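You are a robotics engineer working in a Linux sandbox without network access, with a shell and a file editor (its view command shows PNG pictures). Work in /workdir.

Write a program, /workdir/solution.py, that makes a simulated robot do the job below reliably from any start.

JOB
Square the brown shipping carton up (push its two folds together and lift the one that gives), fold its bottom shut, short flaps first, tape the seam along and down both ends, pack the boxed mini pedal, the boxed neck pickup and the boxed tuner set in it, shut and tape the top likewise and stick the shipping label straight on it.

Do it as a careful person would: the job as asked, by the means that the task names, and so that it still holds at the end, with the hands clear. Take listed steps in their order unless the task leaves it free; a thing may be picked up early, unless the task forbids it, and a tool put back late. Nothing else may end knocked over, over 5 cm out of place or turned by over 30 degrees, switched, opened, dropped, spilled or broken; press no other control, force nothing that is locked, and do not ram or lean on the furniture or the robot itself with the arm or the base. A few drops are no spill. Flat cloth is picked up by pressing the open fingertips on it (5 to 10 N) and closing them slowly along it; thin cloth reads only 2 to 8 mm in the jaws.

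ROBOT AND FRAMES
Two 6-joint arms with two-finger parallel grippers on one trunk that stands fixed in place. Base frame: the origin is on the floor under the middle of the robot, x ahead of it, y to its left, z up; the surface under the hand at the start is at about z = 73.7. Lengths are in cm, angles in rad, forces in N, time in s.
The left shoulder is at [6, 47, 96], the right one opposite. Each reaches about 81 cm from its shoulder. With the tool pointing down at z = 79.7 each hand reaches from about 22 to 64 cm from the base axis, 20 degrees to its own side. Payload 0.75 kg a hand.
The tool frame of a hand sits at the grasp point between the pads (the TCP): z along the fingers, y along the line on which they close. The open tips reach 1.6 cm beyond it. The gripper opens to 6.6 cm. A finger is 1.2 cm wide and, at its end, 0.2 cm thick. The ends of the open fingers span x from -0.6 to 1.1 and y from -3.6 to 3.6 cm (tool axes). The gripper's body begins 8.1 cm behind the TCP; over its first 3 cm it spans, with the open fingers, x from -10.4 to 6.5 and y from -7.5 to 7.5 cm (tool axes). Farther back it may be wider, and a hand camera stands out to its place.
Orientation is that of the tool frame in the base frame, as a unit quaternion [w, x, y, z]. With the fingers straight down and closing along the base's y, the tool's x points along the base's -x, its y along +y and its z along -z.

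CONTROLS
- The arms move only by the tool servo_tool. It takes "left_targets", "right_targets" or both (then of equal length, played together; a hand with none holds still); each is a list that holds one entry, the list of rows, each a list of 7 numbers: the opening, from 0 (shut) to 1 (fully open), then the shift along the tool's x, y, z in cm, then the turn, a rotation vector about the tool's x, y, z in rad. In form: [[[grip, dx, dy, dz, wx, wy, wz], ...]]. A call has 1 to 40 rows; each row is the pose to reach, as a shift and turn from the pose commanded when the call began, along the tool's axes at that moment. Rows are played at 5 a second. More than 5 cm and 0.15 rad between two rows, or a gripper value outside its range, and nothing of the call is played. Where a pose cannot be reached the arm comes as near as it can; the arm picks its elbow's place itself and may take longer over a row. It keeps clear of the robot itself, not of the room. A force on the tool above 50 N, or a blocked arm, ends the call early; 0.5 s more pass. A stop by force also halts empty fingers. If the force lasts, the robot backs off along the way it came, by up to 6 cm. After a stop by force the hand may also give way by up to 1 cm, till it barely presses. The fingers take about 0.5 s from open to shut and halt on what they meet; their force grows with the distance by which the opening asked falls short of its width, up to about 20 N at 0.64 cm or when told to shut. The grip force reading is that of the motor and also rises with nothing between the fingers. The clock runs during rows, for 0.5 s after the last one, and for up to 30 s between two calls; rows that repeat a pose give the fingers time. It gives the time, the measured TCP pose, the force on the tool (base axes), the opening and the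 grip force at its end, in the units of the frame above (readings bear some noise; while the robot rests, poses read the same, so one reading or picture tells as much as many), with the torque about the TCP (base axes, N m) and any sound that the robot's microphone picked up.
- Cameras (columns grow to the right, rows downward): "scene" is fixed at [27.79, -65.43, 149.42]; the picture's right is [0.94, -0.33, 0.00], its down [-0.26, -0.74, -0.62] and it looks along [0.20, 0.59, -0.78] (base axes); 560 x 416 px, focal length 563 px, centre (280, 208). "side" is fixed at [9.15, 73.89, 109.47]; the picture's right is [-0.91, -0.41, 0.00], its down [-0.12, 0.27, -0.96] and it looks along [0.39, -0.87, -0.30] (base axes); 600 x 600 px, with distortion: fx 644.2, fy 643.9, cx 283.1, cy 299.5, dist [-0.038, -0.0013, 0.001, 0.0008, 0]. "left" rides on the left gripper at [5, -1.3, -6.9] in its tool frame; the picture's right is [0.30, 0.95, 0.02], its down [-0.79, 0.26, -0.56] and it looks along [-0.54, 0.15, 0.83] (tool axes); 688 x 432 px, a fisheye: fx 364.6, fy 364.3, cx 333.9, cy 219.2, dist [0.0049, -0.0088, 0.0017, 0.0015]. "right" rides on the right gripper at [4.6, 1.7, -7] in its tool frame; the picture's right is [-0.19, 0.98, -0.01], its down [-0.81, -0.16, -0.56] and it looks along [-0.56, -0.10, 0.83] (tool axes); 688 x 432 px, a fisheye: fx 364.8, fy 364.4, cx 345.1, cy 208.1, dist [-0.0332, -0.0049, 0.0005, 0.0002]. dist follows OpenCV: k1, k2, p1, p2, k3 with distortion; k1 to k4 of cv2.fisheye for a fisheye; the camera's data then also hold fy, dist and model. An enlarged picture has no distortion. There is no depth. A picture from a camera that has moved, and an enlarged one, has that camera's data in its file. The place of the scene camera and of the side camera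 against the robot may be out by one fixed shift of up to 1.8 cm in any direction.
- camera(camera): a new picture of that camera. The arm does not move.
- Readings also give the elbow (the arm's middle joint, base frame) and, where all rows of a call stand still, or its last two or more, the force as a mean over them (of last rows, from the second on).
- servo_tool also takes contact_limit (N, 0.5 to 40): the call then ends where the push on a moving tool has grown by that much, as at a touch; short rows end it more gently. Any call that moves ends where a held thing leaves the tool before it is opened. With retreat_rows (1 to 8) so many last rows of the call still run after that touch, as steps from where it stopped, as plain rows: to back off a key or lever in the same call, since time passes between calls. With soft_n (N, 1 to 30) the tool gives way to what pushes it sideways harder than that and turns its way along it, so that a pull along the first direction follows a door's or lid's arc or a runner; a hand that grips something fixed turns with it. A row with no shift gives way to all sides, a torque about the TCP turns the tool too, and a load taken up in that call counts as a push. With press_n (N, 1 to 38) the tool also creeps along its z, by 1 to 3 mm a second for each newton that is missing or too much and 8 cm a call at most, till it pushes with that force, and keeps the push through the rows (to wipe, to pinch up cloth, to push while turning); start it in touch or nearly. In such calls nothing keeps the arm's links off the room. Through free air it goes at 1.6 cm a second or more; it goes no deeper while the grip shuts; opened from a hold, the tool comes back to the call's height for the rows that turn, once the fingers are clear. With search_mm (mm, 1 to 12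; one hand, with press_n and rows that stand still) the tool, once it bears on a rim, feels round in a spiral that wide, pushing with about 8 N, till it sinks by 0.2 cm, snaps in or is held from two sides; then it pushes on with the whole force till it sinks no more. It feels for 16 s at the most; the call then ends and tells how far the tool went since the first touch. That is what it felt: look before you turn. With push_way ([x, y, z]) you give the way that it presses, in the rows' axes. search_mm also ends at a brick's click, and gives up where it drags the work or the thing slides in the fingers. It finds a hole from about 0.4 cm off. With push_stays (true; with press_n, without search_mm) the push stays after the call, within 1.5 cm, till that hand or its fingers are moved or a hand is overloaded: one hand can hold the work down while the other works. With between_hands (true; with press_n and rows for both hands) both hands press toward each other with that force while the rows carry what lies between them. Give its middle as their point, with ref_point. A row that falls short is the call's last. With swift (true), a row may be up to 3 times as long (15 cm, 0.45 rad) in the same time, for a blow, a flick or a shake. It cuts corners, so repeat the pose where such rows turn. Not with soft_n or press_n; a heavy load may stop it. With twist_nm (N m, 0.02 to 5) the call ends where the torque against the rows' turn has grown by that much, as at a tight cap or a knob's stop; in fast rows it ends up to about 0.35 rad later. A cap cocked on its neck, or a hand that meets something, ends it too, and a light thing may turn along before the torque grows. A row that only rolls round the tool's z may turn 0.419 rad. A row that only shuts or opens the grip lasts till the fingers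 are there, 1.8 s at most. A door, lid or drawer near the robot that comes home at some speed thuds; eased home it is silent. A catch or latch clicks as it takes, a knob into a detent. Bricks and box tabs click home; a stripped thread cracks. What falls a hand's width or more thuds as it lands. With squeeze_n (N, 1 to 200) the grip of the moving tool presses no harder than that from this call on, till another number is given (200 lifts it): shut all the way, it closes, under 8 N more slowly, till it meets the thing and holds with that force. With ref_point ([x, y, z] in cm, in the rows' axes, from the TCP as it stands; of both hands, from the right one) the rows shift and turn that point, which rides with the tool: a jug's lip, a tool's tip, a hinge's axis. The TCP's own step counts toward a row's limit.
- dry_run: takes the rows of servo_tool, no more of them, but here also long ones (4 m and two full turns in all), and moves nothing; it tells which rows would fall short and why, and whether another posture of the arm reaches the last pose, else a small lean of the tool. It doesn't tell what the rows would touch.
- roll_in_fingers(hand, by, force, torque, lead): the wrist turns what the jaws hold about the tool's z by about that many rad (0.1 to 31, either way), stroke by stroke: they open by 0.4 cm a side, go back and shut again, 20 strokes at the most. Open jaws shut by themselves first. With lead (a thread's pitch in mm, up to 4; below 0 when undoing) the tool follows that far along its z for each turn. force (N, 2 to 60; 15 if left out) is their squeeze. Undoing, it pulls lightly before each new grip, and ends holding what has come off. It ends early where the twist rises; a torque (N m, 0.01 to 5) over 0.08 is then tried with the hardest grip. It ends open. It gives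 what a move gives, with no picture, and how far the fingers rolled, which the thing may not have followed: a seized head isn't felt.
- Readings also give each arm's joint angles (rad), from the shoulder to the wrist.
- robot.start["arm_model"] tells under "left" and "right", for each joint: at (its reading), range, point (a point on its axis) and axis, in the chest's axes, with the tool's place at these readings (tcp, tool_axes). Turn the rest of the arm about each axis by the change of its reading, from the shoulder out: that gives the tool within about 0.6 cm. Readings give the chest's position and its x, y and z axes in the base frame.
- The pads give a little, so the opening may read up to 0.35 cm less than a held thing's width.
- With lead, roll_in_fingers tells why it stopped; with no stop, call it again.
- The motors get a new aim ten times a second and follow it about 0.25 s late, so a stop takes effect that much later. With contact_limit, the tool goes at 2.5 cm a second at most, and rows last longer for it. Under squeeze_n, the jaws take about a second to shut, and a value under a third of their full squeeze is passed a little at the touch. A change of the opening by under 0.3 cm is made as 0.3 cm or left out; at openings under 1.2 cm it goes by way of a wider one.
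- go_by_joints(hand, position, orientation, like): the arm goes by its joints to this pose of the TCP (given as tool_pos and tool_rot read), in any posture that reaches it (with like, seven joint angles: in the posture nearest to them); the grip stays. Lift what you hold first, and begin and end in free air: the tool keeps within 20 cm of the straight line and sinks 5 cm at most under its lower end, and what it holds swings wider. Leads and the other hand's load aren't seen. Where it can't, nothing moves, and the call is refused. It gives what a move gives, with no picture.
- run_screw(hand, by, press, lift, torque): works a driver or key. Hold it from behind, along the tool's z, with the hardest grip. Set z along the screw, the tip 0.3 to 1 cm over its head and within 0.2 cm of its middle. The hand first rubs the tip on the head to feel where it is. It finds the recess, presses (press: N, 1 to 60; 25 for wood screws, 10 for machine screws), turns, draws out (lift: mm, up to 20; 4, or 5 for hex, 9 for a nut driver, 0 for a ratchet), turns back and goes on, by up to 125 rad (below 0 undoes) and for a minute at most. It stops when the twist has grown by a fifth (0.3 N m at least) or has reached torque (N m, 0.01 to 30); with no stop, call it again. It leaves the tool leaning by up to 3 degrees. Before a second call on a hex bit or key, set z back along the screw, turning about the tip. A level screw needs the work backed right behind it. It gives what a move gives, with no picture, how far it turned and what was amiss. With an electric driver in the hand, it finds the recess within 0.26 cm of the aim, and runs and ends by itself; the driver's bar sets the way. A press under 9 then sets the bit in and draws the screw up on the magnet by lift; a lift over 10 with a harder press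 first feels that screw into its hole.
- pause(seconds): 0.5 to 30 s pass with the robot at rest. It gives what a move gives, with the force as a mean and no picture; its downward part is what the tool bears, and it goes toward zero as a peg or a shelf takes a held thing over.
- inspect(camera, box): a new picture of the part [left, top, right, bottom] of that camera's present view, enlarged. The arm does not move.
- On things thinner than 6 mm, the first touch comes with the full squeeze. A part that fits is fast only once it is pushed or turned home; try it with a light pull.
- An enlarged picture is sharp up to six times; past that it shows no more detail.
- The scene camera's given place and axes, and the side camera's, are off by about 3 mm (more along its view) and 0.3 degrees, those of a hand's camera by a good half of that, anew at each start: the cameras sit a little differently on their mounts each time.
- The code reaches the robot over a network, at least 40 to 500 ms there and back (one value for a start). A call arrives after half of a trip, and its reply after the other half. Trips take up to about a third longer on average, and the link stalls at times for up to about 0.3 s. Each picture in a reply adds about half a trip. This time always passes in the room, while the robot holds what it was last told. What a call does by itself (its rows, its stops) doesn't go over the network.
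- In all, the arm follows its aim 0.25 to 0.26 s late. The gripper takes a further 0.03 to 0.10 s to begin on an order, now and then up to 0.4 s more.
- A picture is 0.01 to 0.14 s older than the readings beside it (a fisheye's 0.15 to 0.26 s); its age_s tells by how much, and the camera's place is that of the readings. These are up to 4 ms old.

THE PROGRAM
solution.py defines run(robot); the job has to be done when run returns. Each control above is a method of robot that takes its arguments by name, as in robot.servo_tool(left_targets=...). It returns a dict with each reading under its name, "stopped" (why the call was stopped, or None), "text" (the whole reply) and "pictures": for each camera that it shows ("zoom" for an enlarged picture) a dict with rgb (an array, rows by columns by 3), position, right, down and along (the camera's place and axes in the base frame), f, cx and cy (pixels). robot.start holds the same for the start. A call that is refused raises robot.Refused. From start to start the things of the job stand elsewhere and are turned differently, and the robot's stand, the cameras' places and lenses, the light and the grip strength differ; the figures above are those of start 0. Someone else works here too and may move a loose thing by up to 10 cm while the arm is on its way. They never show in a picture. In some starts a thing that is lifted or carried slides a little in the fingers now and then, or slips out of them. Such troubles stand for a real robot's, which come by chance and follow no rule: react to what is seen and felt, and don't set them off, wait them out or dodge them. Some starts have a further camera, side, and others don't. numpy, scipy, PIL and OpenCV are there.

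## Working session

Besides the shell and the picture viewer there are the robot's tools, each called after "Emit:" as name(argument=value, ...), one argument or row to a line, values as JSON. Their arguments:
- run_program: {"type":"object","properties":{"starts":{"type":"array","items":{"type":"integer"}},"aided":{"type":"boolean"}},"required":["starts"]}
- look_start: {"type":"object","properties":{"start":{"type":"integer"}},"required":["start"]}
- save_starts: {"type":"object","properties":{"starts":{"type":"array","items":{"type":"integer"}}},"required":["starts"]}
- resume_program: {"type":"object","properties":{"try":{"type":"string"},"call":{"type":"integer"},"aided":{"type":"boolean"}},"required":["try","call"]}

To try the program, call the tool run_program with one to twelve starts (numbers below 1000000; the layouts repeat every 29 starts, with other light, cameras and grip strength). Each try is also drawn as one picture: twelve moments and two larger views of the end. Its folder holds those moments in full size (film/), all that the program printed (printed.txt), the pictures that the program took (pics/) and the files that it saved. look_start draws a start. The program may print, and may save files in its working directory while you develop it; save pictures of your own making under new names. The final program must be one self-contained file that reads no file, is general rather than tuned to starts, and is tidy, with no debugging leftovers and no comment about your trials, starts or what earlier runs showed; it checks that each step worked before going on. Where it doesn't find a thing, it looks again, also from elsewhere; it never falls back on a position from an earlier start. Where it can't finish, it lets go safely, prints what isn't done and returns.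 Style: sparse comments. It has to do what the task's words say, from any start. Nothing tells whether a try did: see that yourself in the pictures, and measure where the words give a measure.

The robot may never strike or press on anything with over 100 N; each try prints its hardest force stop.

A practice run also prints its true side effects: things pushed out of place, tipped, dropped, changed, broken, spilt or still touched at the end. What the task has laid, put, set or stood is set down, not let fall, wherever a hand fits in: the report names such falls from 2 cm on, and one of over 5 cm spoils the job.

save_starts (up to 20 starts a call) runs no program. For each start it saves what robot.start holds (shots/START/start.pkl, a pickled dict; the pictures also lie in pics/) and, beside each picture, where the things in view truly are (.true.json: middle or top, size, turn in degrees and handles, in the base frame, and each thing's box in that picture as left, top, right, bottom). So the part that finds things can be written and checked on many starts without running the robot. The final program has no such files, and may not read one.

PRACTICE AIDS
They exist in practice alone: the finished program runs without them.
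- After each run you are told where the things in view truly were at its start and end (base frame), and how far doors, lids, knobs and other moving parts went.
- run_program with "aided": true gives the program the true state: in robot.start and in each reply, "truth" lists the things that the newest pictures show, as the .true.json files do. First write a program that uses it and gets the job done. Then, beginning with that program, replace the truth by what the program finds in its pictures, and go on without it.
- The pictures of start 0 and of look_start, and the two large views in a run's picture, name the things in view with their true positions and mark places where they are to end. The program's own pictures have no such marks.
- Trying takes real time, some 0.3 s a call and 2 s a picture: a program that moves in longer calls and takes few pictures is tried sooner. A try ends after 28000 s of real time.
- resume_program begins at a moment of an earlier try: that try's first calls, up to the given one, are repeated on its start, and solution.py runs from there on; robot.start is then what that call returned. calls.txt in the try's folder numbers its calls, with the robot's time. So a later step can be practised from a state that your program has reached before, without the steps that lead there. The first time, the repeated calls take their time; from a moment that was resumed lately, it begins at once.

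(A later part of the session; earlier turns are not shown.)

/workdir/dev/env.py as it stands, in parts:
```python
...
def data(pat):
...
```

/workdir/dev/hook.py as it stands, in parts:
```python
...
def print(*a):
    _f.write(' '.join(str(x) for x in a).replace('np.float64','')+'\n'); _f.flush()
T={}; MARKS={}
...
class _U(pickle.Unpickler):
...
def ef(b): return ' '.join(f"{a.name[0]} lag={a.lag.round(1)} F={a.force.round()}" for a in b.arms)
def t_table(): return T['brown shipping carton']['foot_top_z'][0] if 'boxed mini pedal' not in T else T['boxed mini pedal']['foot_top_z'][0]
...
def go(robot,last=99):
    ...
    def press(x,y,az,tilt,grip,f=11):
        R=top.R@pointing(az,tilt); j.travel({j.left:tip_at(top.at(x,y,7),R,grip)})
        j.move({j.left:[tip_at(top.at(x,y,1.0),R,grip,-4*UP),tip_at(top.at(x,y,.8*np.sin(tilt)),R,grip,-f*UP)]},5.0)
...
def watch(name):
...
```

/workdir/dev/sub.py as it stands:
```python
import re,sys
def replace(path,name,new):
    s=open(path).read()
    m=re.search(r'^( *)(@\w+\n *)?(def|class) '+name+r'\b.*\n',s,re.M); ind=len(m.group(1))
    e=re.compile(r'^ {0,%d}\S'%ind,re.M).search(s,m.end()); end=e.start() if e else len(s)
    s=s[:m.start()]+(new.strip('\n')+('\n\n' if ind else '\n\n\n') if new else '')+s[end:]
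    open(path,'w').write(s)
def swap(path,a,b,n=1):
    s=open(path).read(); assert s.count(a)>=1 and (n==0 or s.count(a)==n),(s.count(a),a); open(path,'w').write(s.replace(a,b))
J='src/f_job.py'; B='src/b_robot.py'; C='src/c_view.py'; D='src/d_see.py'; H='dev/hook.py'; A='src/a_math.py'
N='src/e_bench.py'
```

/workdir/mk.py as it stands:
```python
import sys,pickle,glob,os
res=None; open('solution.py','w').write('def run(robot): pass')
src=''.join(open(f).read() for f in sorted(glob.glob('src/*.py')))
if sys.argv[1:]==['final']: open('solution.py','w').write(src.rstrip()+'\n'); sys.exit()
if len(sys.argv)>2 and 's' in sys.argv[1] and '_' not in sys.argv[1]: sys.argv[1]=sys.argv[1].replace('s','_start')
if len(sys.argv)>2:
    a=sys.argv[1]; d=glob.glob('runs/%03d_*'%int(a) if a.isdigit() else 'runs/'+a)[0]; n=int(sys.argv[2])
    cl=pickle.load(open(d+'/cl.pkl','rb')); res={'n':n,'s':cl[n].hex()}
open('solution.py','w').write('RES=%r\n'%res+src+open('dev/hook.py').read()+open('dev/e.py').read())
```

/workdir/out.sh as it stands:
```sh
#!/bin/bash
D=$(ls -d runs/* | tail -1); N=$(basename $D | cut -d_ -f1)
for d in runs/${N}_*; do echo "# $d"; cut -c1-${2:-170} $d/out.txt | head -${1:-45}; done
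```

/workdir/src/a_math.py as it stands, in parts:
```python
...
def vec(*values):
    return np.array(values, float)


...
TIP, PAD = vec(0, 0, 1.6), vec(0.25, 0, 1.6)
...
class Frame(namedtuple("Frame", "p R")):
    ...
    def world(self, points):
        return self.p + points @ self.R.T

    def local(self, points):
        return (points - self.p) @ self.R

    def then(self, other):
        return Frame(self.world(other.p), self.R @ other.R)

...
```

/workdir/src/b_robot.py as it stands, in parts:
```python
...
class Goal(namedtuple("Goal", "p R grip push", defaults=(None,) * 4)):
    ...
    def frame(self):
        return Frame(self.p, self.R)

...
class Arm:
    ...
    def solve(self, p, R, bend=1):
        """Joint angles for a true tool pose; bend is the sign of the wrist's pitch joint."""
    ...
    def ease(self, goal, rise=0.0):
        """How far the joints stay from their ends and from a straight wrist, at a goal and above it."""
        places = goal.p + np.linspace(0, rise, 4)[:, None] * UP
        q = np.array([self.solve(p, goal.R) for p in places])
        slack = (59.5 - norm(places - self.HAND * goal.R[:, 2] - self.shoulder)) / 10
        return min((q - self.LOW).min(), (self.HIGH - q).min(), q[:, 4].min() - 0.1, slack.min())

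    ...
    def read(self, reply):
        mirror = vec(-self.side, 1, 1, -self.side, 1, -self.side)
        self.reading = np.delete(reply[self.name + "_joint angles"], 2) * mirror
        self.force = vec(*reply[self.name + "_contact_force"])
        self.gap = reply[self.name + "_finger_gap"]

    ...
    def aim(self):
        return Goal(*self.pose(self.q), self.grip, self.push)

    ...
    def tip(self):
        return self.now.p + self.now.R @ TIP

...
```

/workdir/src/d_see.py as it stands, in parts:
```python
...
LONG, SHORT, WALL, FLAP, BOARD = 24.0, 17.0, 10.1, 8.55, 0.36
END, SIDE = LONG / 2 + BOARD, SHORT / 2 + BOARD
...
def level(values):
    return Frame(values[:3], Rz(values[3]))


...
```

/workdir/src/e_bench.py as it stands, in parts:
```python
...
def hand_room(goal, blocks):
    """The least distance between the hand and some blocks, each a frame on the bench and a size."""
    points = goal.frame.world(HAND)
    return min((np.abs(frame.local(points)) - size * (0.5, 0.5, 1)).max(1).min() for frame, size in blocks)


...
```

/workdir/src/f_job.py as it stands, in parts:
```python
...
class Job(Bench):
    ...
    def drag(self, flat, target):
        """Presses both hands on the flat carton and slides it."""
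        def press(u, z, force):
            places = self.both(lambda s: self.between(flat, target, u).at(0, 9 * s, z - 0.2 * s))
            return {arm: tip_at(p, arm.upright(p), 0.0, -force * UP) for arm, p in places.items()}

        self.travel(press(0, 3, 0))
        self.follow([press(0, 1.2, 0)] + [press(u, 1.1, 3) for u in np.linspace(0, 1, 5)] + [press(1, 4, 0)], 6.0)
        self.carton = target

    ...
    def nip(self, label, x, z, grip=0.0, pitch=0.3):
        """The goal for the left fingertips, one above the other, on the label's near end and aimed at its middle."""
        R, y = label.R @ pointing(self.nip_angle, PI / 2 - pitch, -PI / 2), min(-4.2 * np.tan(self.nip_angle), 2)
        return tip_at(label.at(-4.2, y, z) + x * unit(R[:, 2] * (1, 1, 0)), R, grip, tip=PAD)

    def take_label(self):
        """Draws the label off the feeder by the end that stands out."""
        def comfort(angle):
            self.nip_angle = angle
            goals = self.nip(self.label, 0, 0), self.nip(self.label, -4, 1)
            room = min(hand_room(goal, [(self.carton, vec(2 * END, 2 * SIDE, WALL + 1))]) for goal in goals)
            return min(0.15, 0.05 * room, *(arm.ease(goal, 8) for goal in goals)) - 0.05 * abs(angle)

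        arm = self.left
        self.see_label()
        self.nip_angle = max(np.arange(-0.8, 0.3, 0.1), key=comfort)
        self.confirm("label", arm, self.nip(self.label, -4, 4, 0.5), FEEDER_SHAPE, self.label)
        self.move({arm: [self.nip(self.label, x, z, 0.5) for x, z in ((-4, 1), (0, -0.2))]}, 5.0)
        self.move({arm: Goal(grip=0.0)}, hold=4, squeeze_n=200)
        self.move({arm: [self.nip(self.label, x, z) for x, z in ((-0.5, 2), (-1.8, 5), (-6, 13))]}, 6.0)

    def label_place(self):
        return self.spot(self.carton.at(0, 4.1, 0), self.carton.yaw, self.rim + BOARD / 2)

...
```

```bash
cd /workdir && for s in 24 53 56 82; do echo "# $s"; sed -n '/mark taping the top/,$p' runs/151_start$s/out.txt | cut -c1-150 | head -12; done
```

```text
# 24
== mark taping the top 585 t 1170.2
 see label 587 [0.52] [ 0.1 -0.2 -0.4] -0.4
 confirm [0.39] [-0.1  0.1  0.1] 0.3
 see unmoved True 0.24 0.19
  CLIP 596 left 1.4 [-0.92  0.41  1.99 -3.13  0.54  1.56]
  CLIP 597 left 1.2 [-0.92  0.33  1.98 -3.12  0.44  1.56]
 held [0.48] [-0.7 -0.  -0.3] [-0.04 -0.03  0.02]
 aim [-0.2  0. ] [ 0.4  3.9 17.3] [-0.1  3.3 10.5]
  CLIP 603 left 1.7 [-0.93  0.42  1.98 -3.13  0.53  1.57]
  CLIP 606 left 1.6 [-0.93  0.53  1.98 -3.13  0.49  1.57]
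  CLIP 607 left 1.7 [-0.93  0.45  2.15 -3.13  0.58  1.57]
 see up 618 [0.21] [41.5 -5.6] -0.43 [90. 90. 90. 90.] -3.3 ([90, 90, 90, 90], '[ 0.2 -0.   0. ] -0.9')
# 53
== mark taping the top 605 t 1136.3
 see label 607 [0.49] [ 0.1 -0.2  0. ] -0.4
 confirm [0.38] [-0.2  0.   0.1] 0.0
 see unmoved True 0.39 0.35
  CLIP 616 left 1.0 [-0.92  0.43  1.95 -3.11  0.51  1.55]
  CLIP 617 left 0.8 [-0.92  0.35  1.94 -3.11  0.42  1.54]
 held [0.48] [-0.2  0.2  0.1] [-0.04  0.03 -0.01]
 aim [-0.2  0.1] [ 0.4  3.6 16.9] [-0.2  4.  10.5]
  CLIP 623 left 0.6 [-0.96  0.43  1.96  3.01  0.52  1.67]
  ! 624 ['left hand out of reach, approached as far as the arm can: row 26 (row 26: joint 4 at its end (1 is at the shoulder); short by 0.3 cm and 0.0
  CLIP 628 left 0.5 [-0.96  0.54  1.96  3.01  0.48  1.66]
  ! 629 ['left hand out of reach, approached as far as the arm can: row 21 (row 21: joint 4 at its end (1 is at the shoulder); short by 0.6 cm and 0.1
# 56
== mark taping the top 550 t 1086.5
 see label 552 [0.51] [ 0.4  0.2 -0.5] -0.3
 confirm [0.38] [-0.1  0.   0.3] 0.6
 see unmoved True 0.34 0.29
 held [0.48] [-0.5  0.1 -0.4] [-0.05  0.01 -0.01]
 aim [-0.  -0.4] [ 0.1  3.7 17. ] [ 0.   3.5 10.5]
 see up 582 [0.27] [41.6 -5.8] -0.42 [90. 90. 90. 90.] -2.1 ([90, 90, 90, 90], '[0.2 0.4 0. ] 0.0')
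== mark sticking the label on 582 t 1160.5
 labelled [0.54]
label [-0.07  3.81 10.81] -1.8
# 82
== mark taping the top 539 t 1088.4
 see label 541 [0.48] [ 0.2 -0.2 -0.3] -0.3
 confirm [0.44] [-0.1  0.1  0.3] -0.2
 see unmoved True 0.37 0.33
 held [0.46] [-0.4  0.2 -0.3] [-0.05  0.01  0.01]
 aim [-0.2 -0. ] [ 0.2  4.3 17.4] [ 0.1  3.6 10.5]
  CLIP 557 left 1.1 [-0.93  0.45  1.92 -3.12  0.51  1.55]
  CLIP 560 left 1.1 [-0.93  0.56  1.92 -3.12  0.46  1.55]
  CLIP 561 left 1.1 [-0.93  0.47  2.1  -3.12  0.55  1.56]
 see up 572 [0.34] [42.  -6.7] -0.47 [90. 90. 90. 90.] -2.5 ([90, 90, 90, 90], '[ 0.2 -0.   0. ] -0.1')
== mark sticking the label on 572 t 1166.2
 labelled [0.47]
```

```bash
cd /workdir && cp -r src old/src_151 && cat > dev/e.py <<'E'
@watch('drag')
def _(j,f,t): c=T['brown shipping carton']; return c['centre'],c['yaw'],ef(j.body),[round(a.tip[2]-t_table(),2) for a in j.arms]
@watch('seat_on_folds')
def _(j,f,n): return [(f.local(a.tip)[1:].round(2).tolist(),round(f.local(a.aim.frame.world(TIP))[2],2)) for a in j.arms],
def run(r): go(r,2)
E
python3 mk.py 151s53 71
```

```text
(no output)
```

Emit:
resume_program(
  try="151_start53",
  call=71,
  aided=true,
)

```text
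start 53: the program ran to its end; ended at 232 s after 53 calls; force stops 0; side effects: none; picture: runs/152_start53/film.png
truly, at the start (base frame, cm): brown shipping carton middle [39.0, -17.5, 73.4], turned -83.0 degrees; boxed mini pedal middle [34.2, 12.3, 75.3], turned 104.0 degrees; brown shipping carton inside top [34.6, -18.0, 82.0], turned -83.0 degrees; boxed neck pickup middle [36.3, -0.5, 75.0], turned 0.0 degrees; boxed tuner set middle [43.8, 14.0, 75.1], turned -92.0 degrees; shipping label middle [58.1, 8.6, 80.7], turned -82.0 degrees; brown shipping carton back wall middle [41.2, -34.3, 74.4], turned to 178.0 degrees (shut 90.0, open 0.0); brown shipping carton back top flap middle [50.5, -33.1, 74.4], turned to 0.0 degrees (shut 90.0, open 0.0); brown shipping carton left wall middle [38.6, -14.0, 74.1], turned to 2.0 degrees (shut 90.0, open 0.0); brown shipping carton front top flap middle [48.3, -16.3, 73.4], turned to 0.0 degrees (shut 90.0, open 0.0); brown shipping carton right wall middle [41.6, -37.8, 73.7], turned to 2.0 degrees (shut 90.0, open 0.0); brown shipping carton left top flap middle [47.5, -12.8, 74.1], turned to 0.0 degrees (shut 90.0, open 0.0); brown shipping carton back bottom flap middle [31.9, -35.5, 74.4], turned to 0.0 degrees (shut 90.0, open 0.0); brown shipping carton right top flap middle [50.5, -36.6, 73.7], turned to -0.0 degrees (shut 90.0, open 0.0); brown shipping carton front bottom flap middle [29.7, -18.6, 73.4], turned to 0.0 degrees (shut 90.0, open 0.0); brown shipping carton left bottom flap middle [29.6, -15.1, 74.1], turned to 0.0 degrees (shut 90.0, open 0.0)
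truly, at the end (base frame, cm): brown shipping carton middle [32.1, -6.0, 86.8], turned -89.0 degrees; boxed mini pedal middle [31.8, 20.2, 75.3], turned 78.0 degrees; brown shipping carton inside top [40.8, -5.9, 91.3], turned -89.0 degrees; boxed neck pickup middle [53.0, 28.0, 75.0], turned 62.0 degrees; boxed tuner set middle [42.5, 20.7, 75.1], turned 155.0 degrees; shipping label middle [58.1, 8.6, 80.7], turned -82.0 degrees; brown shipping carton left bottom flap middle [40.6, 6.1, 95.8], turned to -0.0 degrees (shut 90.0, open 0.0); brown shipping carton right bottom flap middle [40.9, -18.3, 95.8], turned to -0.0 degrees (shut 90.0, open 0.0); brown shipping carton left wall middle [40.6, 6.1, 86.8], turned to 88.6 degrees (shut 90.0, open 0.0); brown shipping carton right wall middle [41.0, -18.3, 86.8], turned to 88.6 degrees (shut 90.0, open 0.0); brown shipping carton front bottom flap middle [32.1, -6.0, 96.2], turned to 0.1 degrees (shut 90.0, open 0.0); brown shipping carton back bottom flap middle [49.5, -6.2, 96.2], turned to 0.0 degrees (shut 90.0, open 0.0); brown shipping carton left top flap middle [40.6, 6.1, 77.9], turned to 0.0 degrees (shut 90.0, open 0.0); brown shipping carton right top flap middle [41.0, -18.3, 77.9], turned to -0.0 degrees (shut 90.0, open 0.0); power lead middle [35.8, 30.7, 73.5]; power plug middle [44.4, 25.9, 73.8], turned -95.0 degrees
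truly, parts that move: brown shipping carton back wall turns from 90 (shut) to 0 (open) degrees: 178 at the start, 45 to 178 on the way, 91.4 at the end; brown shipping carton back top flap turns from 90 (shut) to 0 (open) degrees: 0 at the start, 0 to 0.9 on the way, 0.9 at the end; brown shipping carton left wall turns from 90 (shut) to 0 (open) degrees: 2 at the start, 2 to 135 on the way, 88.6 at the end; brown shipping carton front top flap turns from 90 (shut) to 0 (open) degrees: 0 at the start, -0.6 to 0 on the way, -0.6 at the end; brown shipping carton right wall turns from 90 (shut) to 0 (open) degrees: 2 at the start, 2 to 135 on the way, 88.6 at the end; brown shipping carton left top flap turns from 90 (shut) to 0 (open) degrees: 0 at the start, 0 to 0 on the way, 0 at the end; brown shipping carton back bottom flap turns from 90 (shut) to 0 (open) degrees: 0 at the start, 0 to 0 on the way, 0 at the end; brown shipping carton right top flap turns from 90 (shut) to 0 (open) degrees: -0 at the start, -0 to -0 on the way, -0 at the end
```

```bash
cd /workdir && ./out.sh 70 170
```

```text
# runs/152_start53
 see flat 75 [0.3] [ 39. -18.  73.] [ 0.1 -0.2  0. ] 0.7
 w drag 76 [39.0, -17.5, 73.4] -83.0 l lag=[ 0.1 -0.  -0.3] F=[ 1. -2.  3.] r lag=[ 0.2  0.  -0. ] F=[3. 1. 3.] [(3.14), (3.27)]
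 w drag 77 [39.0, -17.2, 73.4] -83.0 l lag=[ 0.1 -0.2  0.3] F=[-2.  3. -7.] r lag=[-0.4  0.3  0.1] F=[ 5.  2. -6.] [(3.56), (4.18)]
 see flat 81 [0.33] [ 39. -17.  73.] [ 0.1 -0.3  0. ] 0.4
 w seat_on_folds 82 [([13.27, 2.26], (1.94)), ([-30.43, 1.9], (1.94))]
 w seat_on_folds 83 [([13.48, 0.57], (0.64)), ([-30.38, 0.57], (0.64))]
 w seat_on_folds 84 [([13.3, 0.62], (0.44)), ([-30.25, 0.31], (0.44))]
 w seat_on_folds 85 [([13.36, 0.44], (0.24)), ([-30.16, 0.16], (0.24))]
 w seat_on_folds 86 [([13.35, 0.23], (0.04)), ([-30.15, 0.01], (0.04))]
 w seat_on_folds 87 [([13.22, 0.12], (-0.16)), ([-30.2, -0.17], (-0.16))]
 w seat_on_folds 88 [([13.18, 0.13], (-0.36)), ([-30.21, -0.25], (-0.36))]
 w seat_on_folds 89 [([13.19, 0.07], (-0.56)), ([-30.19, -0.32], (-0.56))]
 w seat_on_folds 90 [([13.19, 0.07], (-0.56)), ([-30.22, -0.26], (-0.76))]
 w seat_on_folds 91 [([12.12, 0.69], (0.25)), ([-28.97, 0.48], (0.58))]
 w seat_on_folds 92 [([13.07, 0.06], (0.25)), ([-30.28, 0.58], (0.58))]
 w seat_on_folds 93 [([12.18, 0.28], (-0.05)), ([-28.91, 0.63], (0.67))]
 seat 93 True (0, 0) [-0.29 -0.22] span 41.09 [ 39. -17.] [36. -7.] 0.0
 see lying 112 [0.24] [ 36.5 -18.1] -0.03 [-1. -2. -1. -2.] -1.5 ([0, 0, 0, 0], '[-0.  -0.4  0. ] -0.5')
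 see inv 124 [0.24, 0.11] [40.8 -6.1] -1.56 [-0. -2. -0.  2.] 1.7 ([0, 0, 0, 0], '[ 0. -0.  0.] -0.5')
== mark squaring the carton up 124 t 231.3
```

```bash
cd /workdir && python3 - <<'E'
exec(open('dev/sub.py').read())
swap(J,"[press(u, 1.1, 3) for u","[press(u, 1.1, 5) for u")
swap(J,'''            goals = self.nip(self.label, 0, 0), self.nip(self.label, -4, 1)
            room = min(hand_room(goal, [(self.carton, vec(2 * END, 2 * SIDE, WALL + 1))]) for goal in goals)
            return min(0.15, 0.05 * room, *(arm.ease(goal, 8) for goal in goals)) - 0.05 * abs(angle)
''','''            taking = self.nip(self.label, 0, 0), self.nip(self.label, -4, 1)
            room = min(hand_room(goal, [(self.carton, vec(2 * END, 2 * SIDE, WALL + 1))]) for goal in taking)
            laying = arm.ease(self.nip(self.label_place(), 0.5, 1, pitch=0.4), 8) - 0.15
            return min(0.15, 0.05 * room, laying, *(arm.ease(goal, 8) for goal in taking)) - 0.05 * abs(angle)
''')
swap(J,"np.arange(-0.8, 0.3, 0.1), key=comfort","np.arange(-0.8, 0.25, 0.05), key=comfort")
E
cat > /tmp/a.py <<'E'
exec(open('dev/env.py').read())
seen=set()
angs=np.arange(-0.8,0.25,0.05)
for name,d in data('14[0-9]*/*heldlabel 151*/*heldlabel 13[3-9]*/*heldlabel'):
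    s=int(name.split()[0].split('s')[1])
    if s%29 in seen and s%29!=24: continue
    seen.add(s%29)
    j=Job.__new__(Job); j.left,j.right=j.arms=d['arms']; j.table=d['table']
    for k,v in d['prior'].items(): setattr(j,k,v)
    arm=j.left; rows=[]
    for a in angs:
        j.nip_angle=a
        goals=j.nip(j.label,0,0),j.nip(j.label,-4,1)
        room=min(hand_room(g,[(j.carton,vec(2*END,2*SIDE,WALL+1))]) for g in goals)
        e=min(arm.ease(g,8) for g in goals)
        lay=[]
        for dy in(-.05,.1):
            P=j.label_place().then(level(vec(0,0,0,dy)))
            lay+=[j.nip(P,1.2,9),j.nip(P,0.1,1.2,0,0.45),j.nip(P,-4,2,0,.45),j.nip(P,-10,8,0,.45)]
        l=arm.ease(j.nip(j.label_place(), 0.5, 1, pitch=0.4), 8) - 0.15
        rows.append((room,e,min(arm.ease(g) for g in lay),min(0.15,0.05*room,e,l)-0.05*abs(a),arm.solve(*goals[0].frame)[3],arm.solve(*lay[0].frame)[3]))
    r=np.array(rows); k=r[:,3].argmax()
    print(name.split()[0],s%29,j.label.p[:2].round(),round(j.label.yaw,2),'angle %.2f'%angs[k],r[k].round(2))
E
python3 /tmp/a.py; python3 mk.py 151s24 71
```

```text
140s30 1 [66. 15.] -0.07 angle 0.00 [7.52 0.31 0.48 0.15 2.16 1.98]
140s33 4 [60.  8.] 0.23 angle -0.65 [ 4.57  0.36  0.14  0.12  2.65 -2.46]
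140s34 5 [58. 22.] 0.11 angle 0.00 [6.58 0.43 0.52 0.15 2.05 2.04]
140s35 6 [62.  8.] -0.08 angle -0.20 [3.71 0.33 0.43 0.14 2.38 2.53]
140s38 9 [62. 12.] -0.04 angle -0.05 [3.37 0.38 0.5  0.15 2.11 2.08]
140s40 11 [59. 15.] -0.04 angle 0.00 [5.06 0.41 0.49 0.15 2.1  2.04]
140s46 17 [58. 14.] 0.66 angle -0.80 [ 2.03  0.42  0.45  0.06  2.21 -2.06]
140s48 19 [59. 23.] 0.12 angle 0.00 [7.43 0.47 0.5  0.15 2.06 2.02]
146s58 0 [55. 27.] 0.05 angle 0.00 [12.66  0.56  0.49  0.15  2.3   2.01]
146s60 2 [62. 20.] 0.27 angle -0.10 [4.02 0.37 0.48 0.15 1.89 2.22]
146s61 3 [60. 22.] 0.49 angle -0.20 [3.96 0.39 0.39 0.14 1.76 2.49]
146s65 7 [57. 27.] 0.1 angle 0.00 [10.57  0.57  0.47  0.15  2.2   1.95]
146s66 8 [62. 32.] 0.39 angle 0.00 [9.66 0.44 0.48 0.15 1.86 1.96]
146s68 10 [56. 15.] -0.44 angle 0.00 [10.74  0.17  0.48  0.15  2.86  1.99]
146s70 12 [68. 16.] 0.42 angle -0.25 [2.87 0.2  0.37 0.13 1.77 2.66]
146s71 13 [67. 20.] -0.5 angle -0.05 [21.49  0.22  0.46  0.15 -2.81  2.04]
146s72 14 [52. 21.] 0.11 angle 0.00 [4.18 0.52 0.5  0.15 1.94 1.96]
146s73 15 [65. 21.] -0.29 angle 0.00 [17.08  0.15  0.52  0.15  2.89  2.03]
151s24 24 [58.  8.] 0.13 angle -0.65 [ 5.03  0.19  0.02  0.09  2.85 -2.57]
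151s50 21 [68. 15.] 0.66 angle -0.70 [ 6.1   0.28  0.35  0.12  2.04 -2.25]
151s53 24 [58.  8.] 0.13 angle -0.65 [ 5.91  0.19  0.04  0.12  2.84 -2.55]
151s54 25 [65. 12.] 0.27 angle -0.65 [ 9.55  0.29  0.22  0.12  2.73 -2.38]
151s55 26 [62.  5.] -0.56 angle 0.05 [4.56 0.22 0.49 0.15 2.8  1.91]
151s56 27 [62. 12.] 0.48 angle -0.70 [ 5.06  0.37  0.18  0.12  2.32 -2.41]
151s57 28 [59. 13.] -0.28 angle 0.00 [7.31 0.41 0.52 0.15 2.52 2.  ]
151s82 24 [58.  8.] 0.14 angle -0.65 [ 5.68  0.19  0.14  0.12  2.84 -2.46]
```

Emit:
resume_program(
  try="151_start24",
  call=71,
  aided=true,
)

```text
start 24: the program ran to its end; ended at 251 s after 55 calls; force stops 0; side effects: none; picture: runs/153_start24/film.png
truly, at the start (base frame, cm): brown shipping carton middle [39.0, -17.4, 73.4], turned -83.0 degrees; boxed mini pedal middle [34.2, 12.3, 75.3], turned 104.0 degrees; brown shipping carton inside top [34.6, -18.0, 82.0], turned -83.0 degrees; boxed neck pickup middle [36.3, -0.4, 75.0], turned 0.0 degrees; boxed tuner set middle [43.8, 14.0, 75.1], turned -92.0 degrees; shipping label middle [58.1, 8.6, 80.7], turned -82.0 degrees; brown shipping carton left wall middle [38.6, -14.0, 74.1], turned to 2.0 degrees (shut 90.0, open 0.0); brown shipping carton left bottom flap middle [29.6, -15.1, 74.1], turned to 0.0 degrees (shut 90.0, open 0.0); brown shipping carton front bottom flap middle [29.7, -18.6, 73.4], turned to 0.0 degrees (shut 90.0, open 0.0); brown shipping carton back wall middle [41.2, -34.3, 74.4], turned to 178.0 degrees (shut 90.0, open 0.0); brown shipping carton back bottom flap middle [31.9, -35.5, 74.4], turned to 0.0 degrees (shut 90.0, open 0.0); brown shipping carton left top flap middle [47.5, -12.8, 74.1], turned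 to 0.0 degrees (shut 90.0, open 0.0); brown shipping carton front top flap middle [48.3, -16.2, 73.4], turned to 0.0 degrees (shut 90.0, open 0.0); brown shipping carton right wall middle [41.6, -37.8, 73.7], turned to 2.0 degrees (shut 90.0, open 0.0); brown shipping carton right bottom flap middle [32.7, -38.9, 73.7], turned to -0.0 degrees (shut 90.0, open 0.0); brown shipping carton back top flap middle [50.5, -33.1, 74.4], turned to 0.0 degrees (shut 90.0, open 0.0)
truly, at the end (base frame, cm): brown shipping carton middle [32.3, -5.8, 86.8], turned -88.0 degrees; boxed mini pedal middle [31.9, 20.0, 75.3], turned 78.0 degrees; brown shipping carton inside top [41.0, -5.5, 91.3], turned -88.0 degrees; boxed neck pickup middle [52.7, 26.2, 75.0], turned -64.0 degrees; boxed tuner set middle [42.8, 20.4, 75.1], turned 154.0 degrees; shipping label middle [58.1, 8.6, 80.7], turned -82.0 degrees; brown shipping carton left bottom flap middle [40.6, 6.3, 95.8], turned to 0.0 degrees (shut 90.0, open 0.0); brown shipping carton right bottom flap middle [41.4, -18.1, 95.8], turned to -0.0 degrees (shut 90.0, open 0.0); brown shipping carton left wall middle [40.6, 6.3, 86.8], turned to 86.9 degrees (shut 90.0, open 0.0); brown shipping carton right wall middle [41.5, -18.1, 86.8], turned to 86.9 degrees (shut 90.0, open 0.0); brown shipping carton front bottom flap middle [32.3, -5.8, 96.2], turned to 0.0 degrees (shut 90.0, open 0.0); brown shipping carton back bottom flap middle [49.7, -6.0, 96.2], turned to 0.0 degrees (shut 90.0, open 0.0); brown shipping carton left top flap middle [40.6, 6.3, 77.9], turned to -0.0 degrees (shut 90.0, open 0.0); power lead middle [35.8, 30.6, 73.5]; brown shipping carton right top flap middle [41.4, -18.1, 77.9], turned to -0.0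 degrees (shut 90.0, open 0.0); power plug middle [44.3, 25.9, 73.8], turned -92.0 degrees
truly, parts that move: brown shipping carton left wall turns from 90 (shut) to 0 (open) degrees: 2 at the start, 2 to 135 on the way, 86.9 at the end; brown shipping carton left bottom flap turns from 90 (shut) to 0 (open) degrees: 0 at the start, 0 to 0 on the way, 0 at the end; brown shipping carton front bottom flap turns from 90 (shut) to 0 (open) degrees: 0 at the start, 0 to 0 on the way, 0 at the end; brown shipping carton back wall turns from 90 (shut) to 0 (open) degrees: 178 at the start, 45 to 178 on the way, 93.1 at the end; brown shipping carton back bottom flap turns from 90 (shut) to 0 (open) degrees: 0 at the start, 0 to 0 on the way, 0 at the end; brown shipping carton left top flap turns from 90 (shut) to 0 (open) degrees: 0 at the start, 0 to 0 on the way, -0 at the end; brown shipping carton front top flap turns from 90 (shut) to 0 (open) degrees: 0 at the start, 0 to 0 on the way, -0 at the end; brown shipping carton right wall turns from 90 (shut) to 0 (open) degrees: 2 at the start, 2 to 135 on the way, 86.9 at the end
```

```bash
cd /workdir && ./out.sh 70 140
```

```text
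# runs/153_start24
 see flat 75 [0.29] [ 39. -17.  73.] [ 0.1 -0.1  0. ] 0.1
 w drag 76 [39.0, -17.4, 73.4] -83.0 l lag=[-0.1 -0.2  0.1] F=[ 1. -2.  2.] r lag=[ 0.2 -0.1  0.3] F=[2. 1. 3.] [(2.51), (2.71)]
 w drag 77 [35.8, -7.2, 73.4] -85.0 l lag=[ 0.2 -0.2  0.5] F=[-2.  1. -6.] r lag=[-0.3  0.3  0. ] F=[ 0. -2. -7.] [(3.14), (3.96)]
 see flat 81 [0.29] [36. -7. 73.] [ 0.2 -0.   0. ] 0.5
 w seat_on_folds 82 [([13.43, 2.12], (1.94)), ([-30.43, 2.1], (1.94))]
 w seat_on_folds 83 [([13.66, 0.59], (0.64)), ([-30.39, 0.63], (0.64))]
 w seat_on_folds 84 [([13.43, 0.54], (0.44)), ([-30.4, 0.39], (0.44))]
 w seat_on_folds 85 [([13.51, 0.25], (0.24)), ([-30.4, 0.3], (0.24))]
 w seat_on_folds 86 [([13.48, 0.16], (0.04)), ([-30.39, 0.34], (0.04))]
 w seat_on_folds 87 [([13.45, 0.11], (-0.16)), ([-30.39, 0.34], (0.04))]
 w seat_on_folds 88 [([13.3, 0.15], (-0.36)), ([-30.39, 0.27], (0.04))]
 w seat_on_folds 89 [([11.94, 0.46], (0.33)), ([-29.2, 1.19], (1.17))]
 w seat_on_folds 90 [([13.13, 0.14], (0.33)), ([-30.21, 1.37], (1.17))]
 w seat_on_folds 91 [([12.22, 0.12], (0.21)), ([-29.05, 1.38], (1.16))]
 w seat_on_folds 92 [([12.84, 0.08], (0.21)), ([-30.22, 1.37], (1.16))]
 w seat_on_folds 93 [([12.05, 0.52], (0.41)), ([-29.18, 0.93], (0.95))]
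 w seat_on_folds 94 [([13.12, 0.24], (0.41)), ([-30.1, 0.93], (0.95))]
 w seat_on_folds 95 [([12.06, 0.4], (0.22)), ([-29.09, 1.15], (1.19))]
 seat 95 True (0, 0) [-0.02  0.29] span 41.17 [36. -7.] [ 36. -12.] 0.0
 see lying 114 [0.23] [ 36.1 -18.4] -0.0 [ 1. -2.  0. -2.] -0.3 ([0, 0, 0, 0], '[ 0.1 -0.1  0. ] -0.1')
 see inv 126 [0.15, 0.09] [41.1 -5.7] -1.54 [-3. -1.  3.  3.] 3.5 ([0, 0, 0, 0], '[0.1 0.2 0. ] -0.2')
== mark squaring the carton up 126 t 250.8
```

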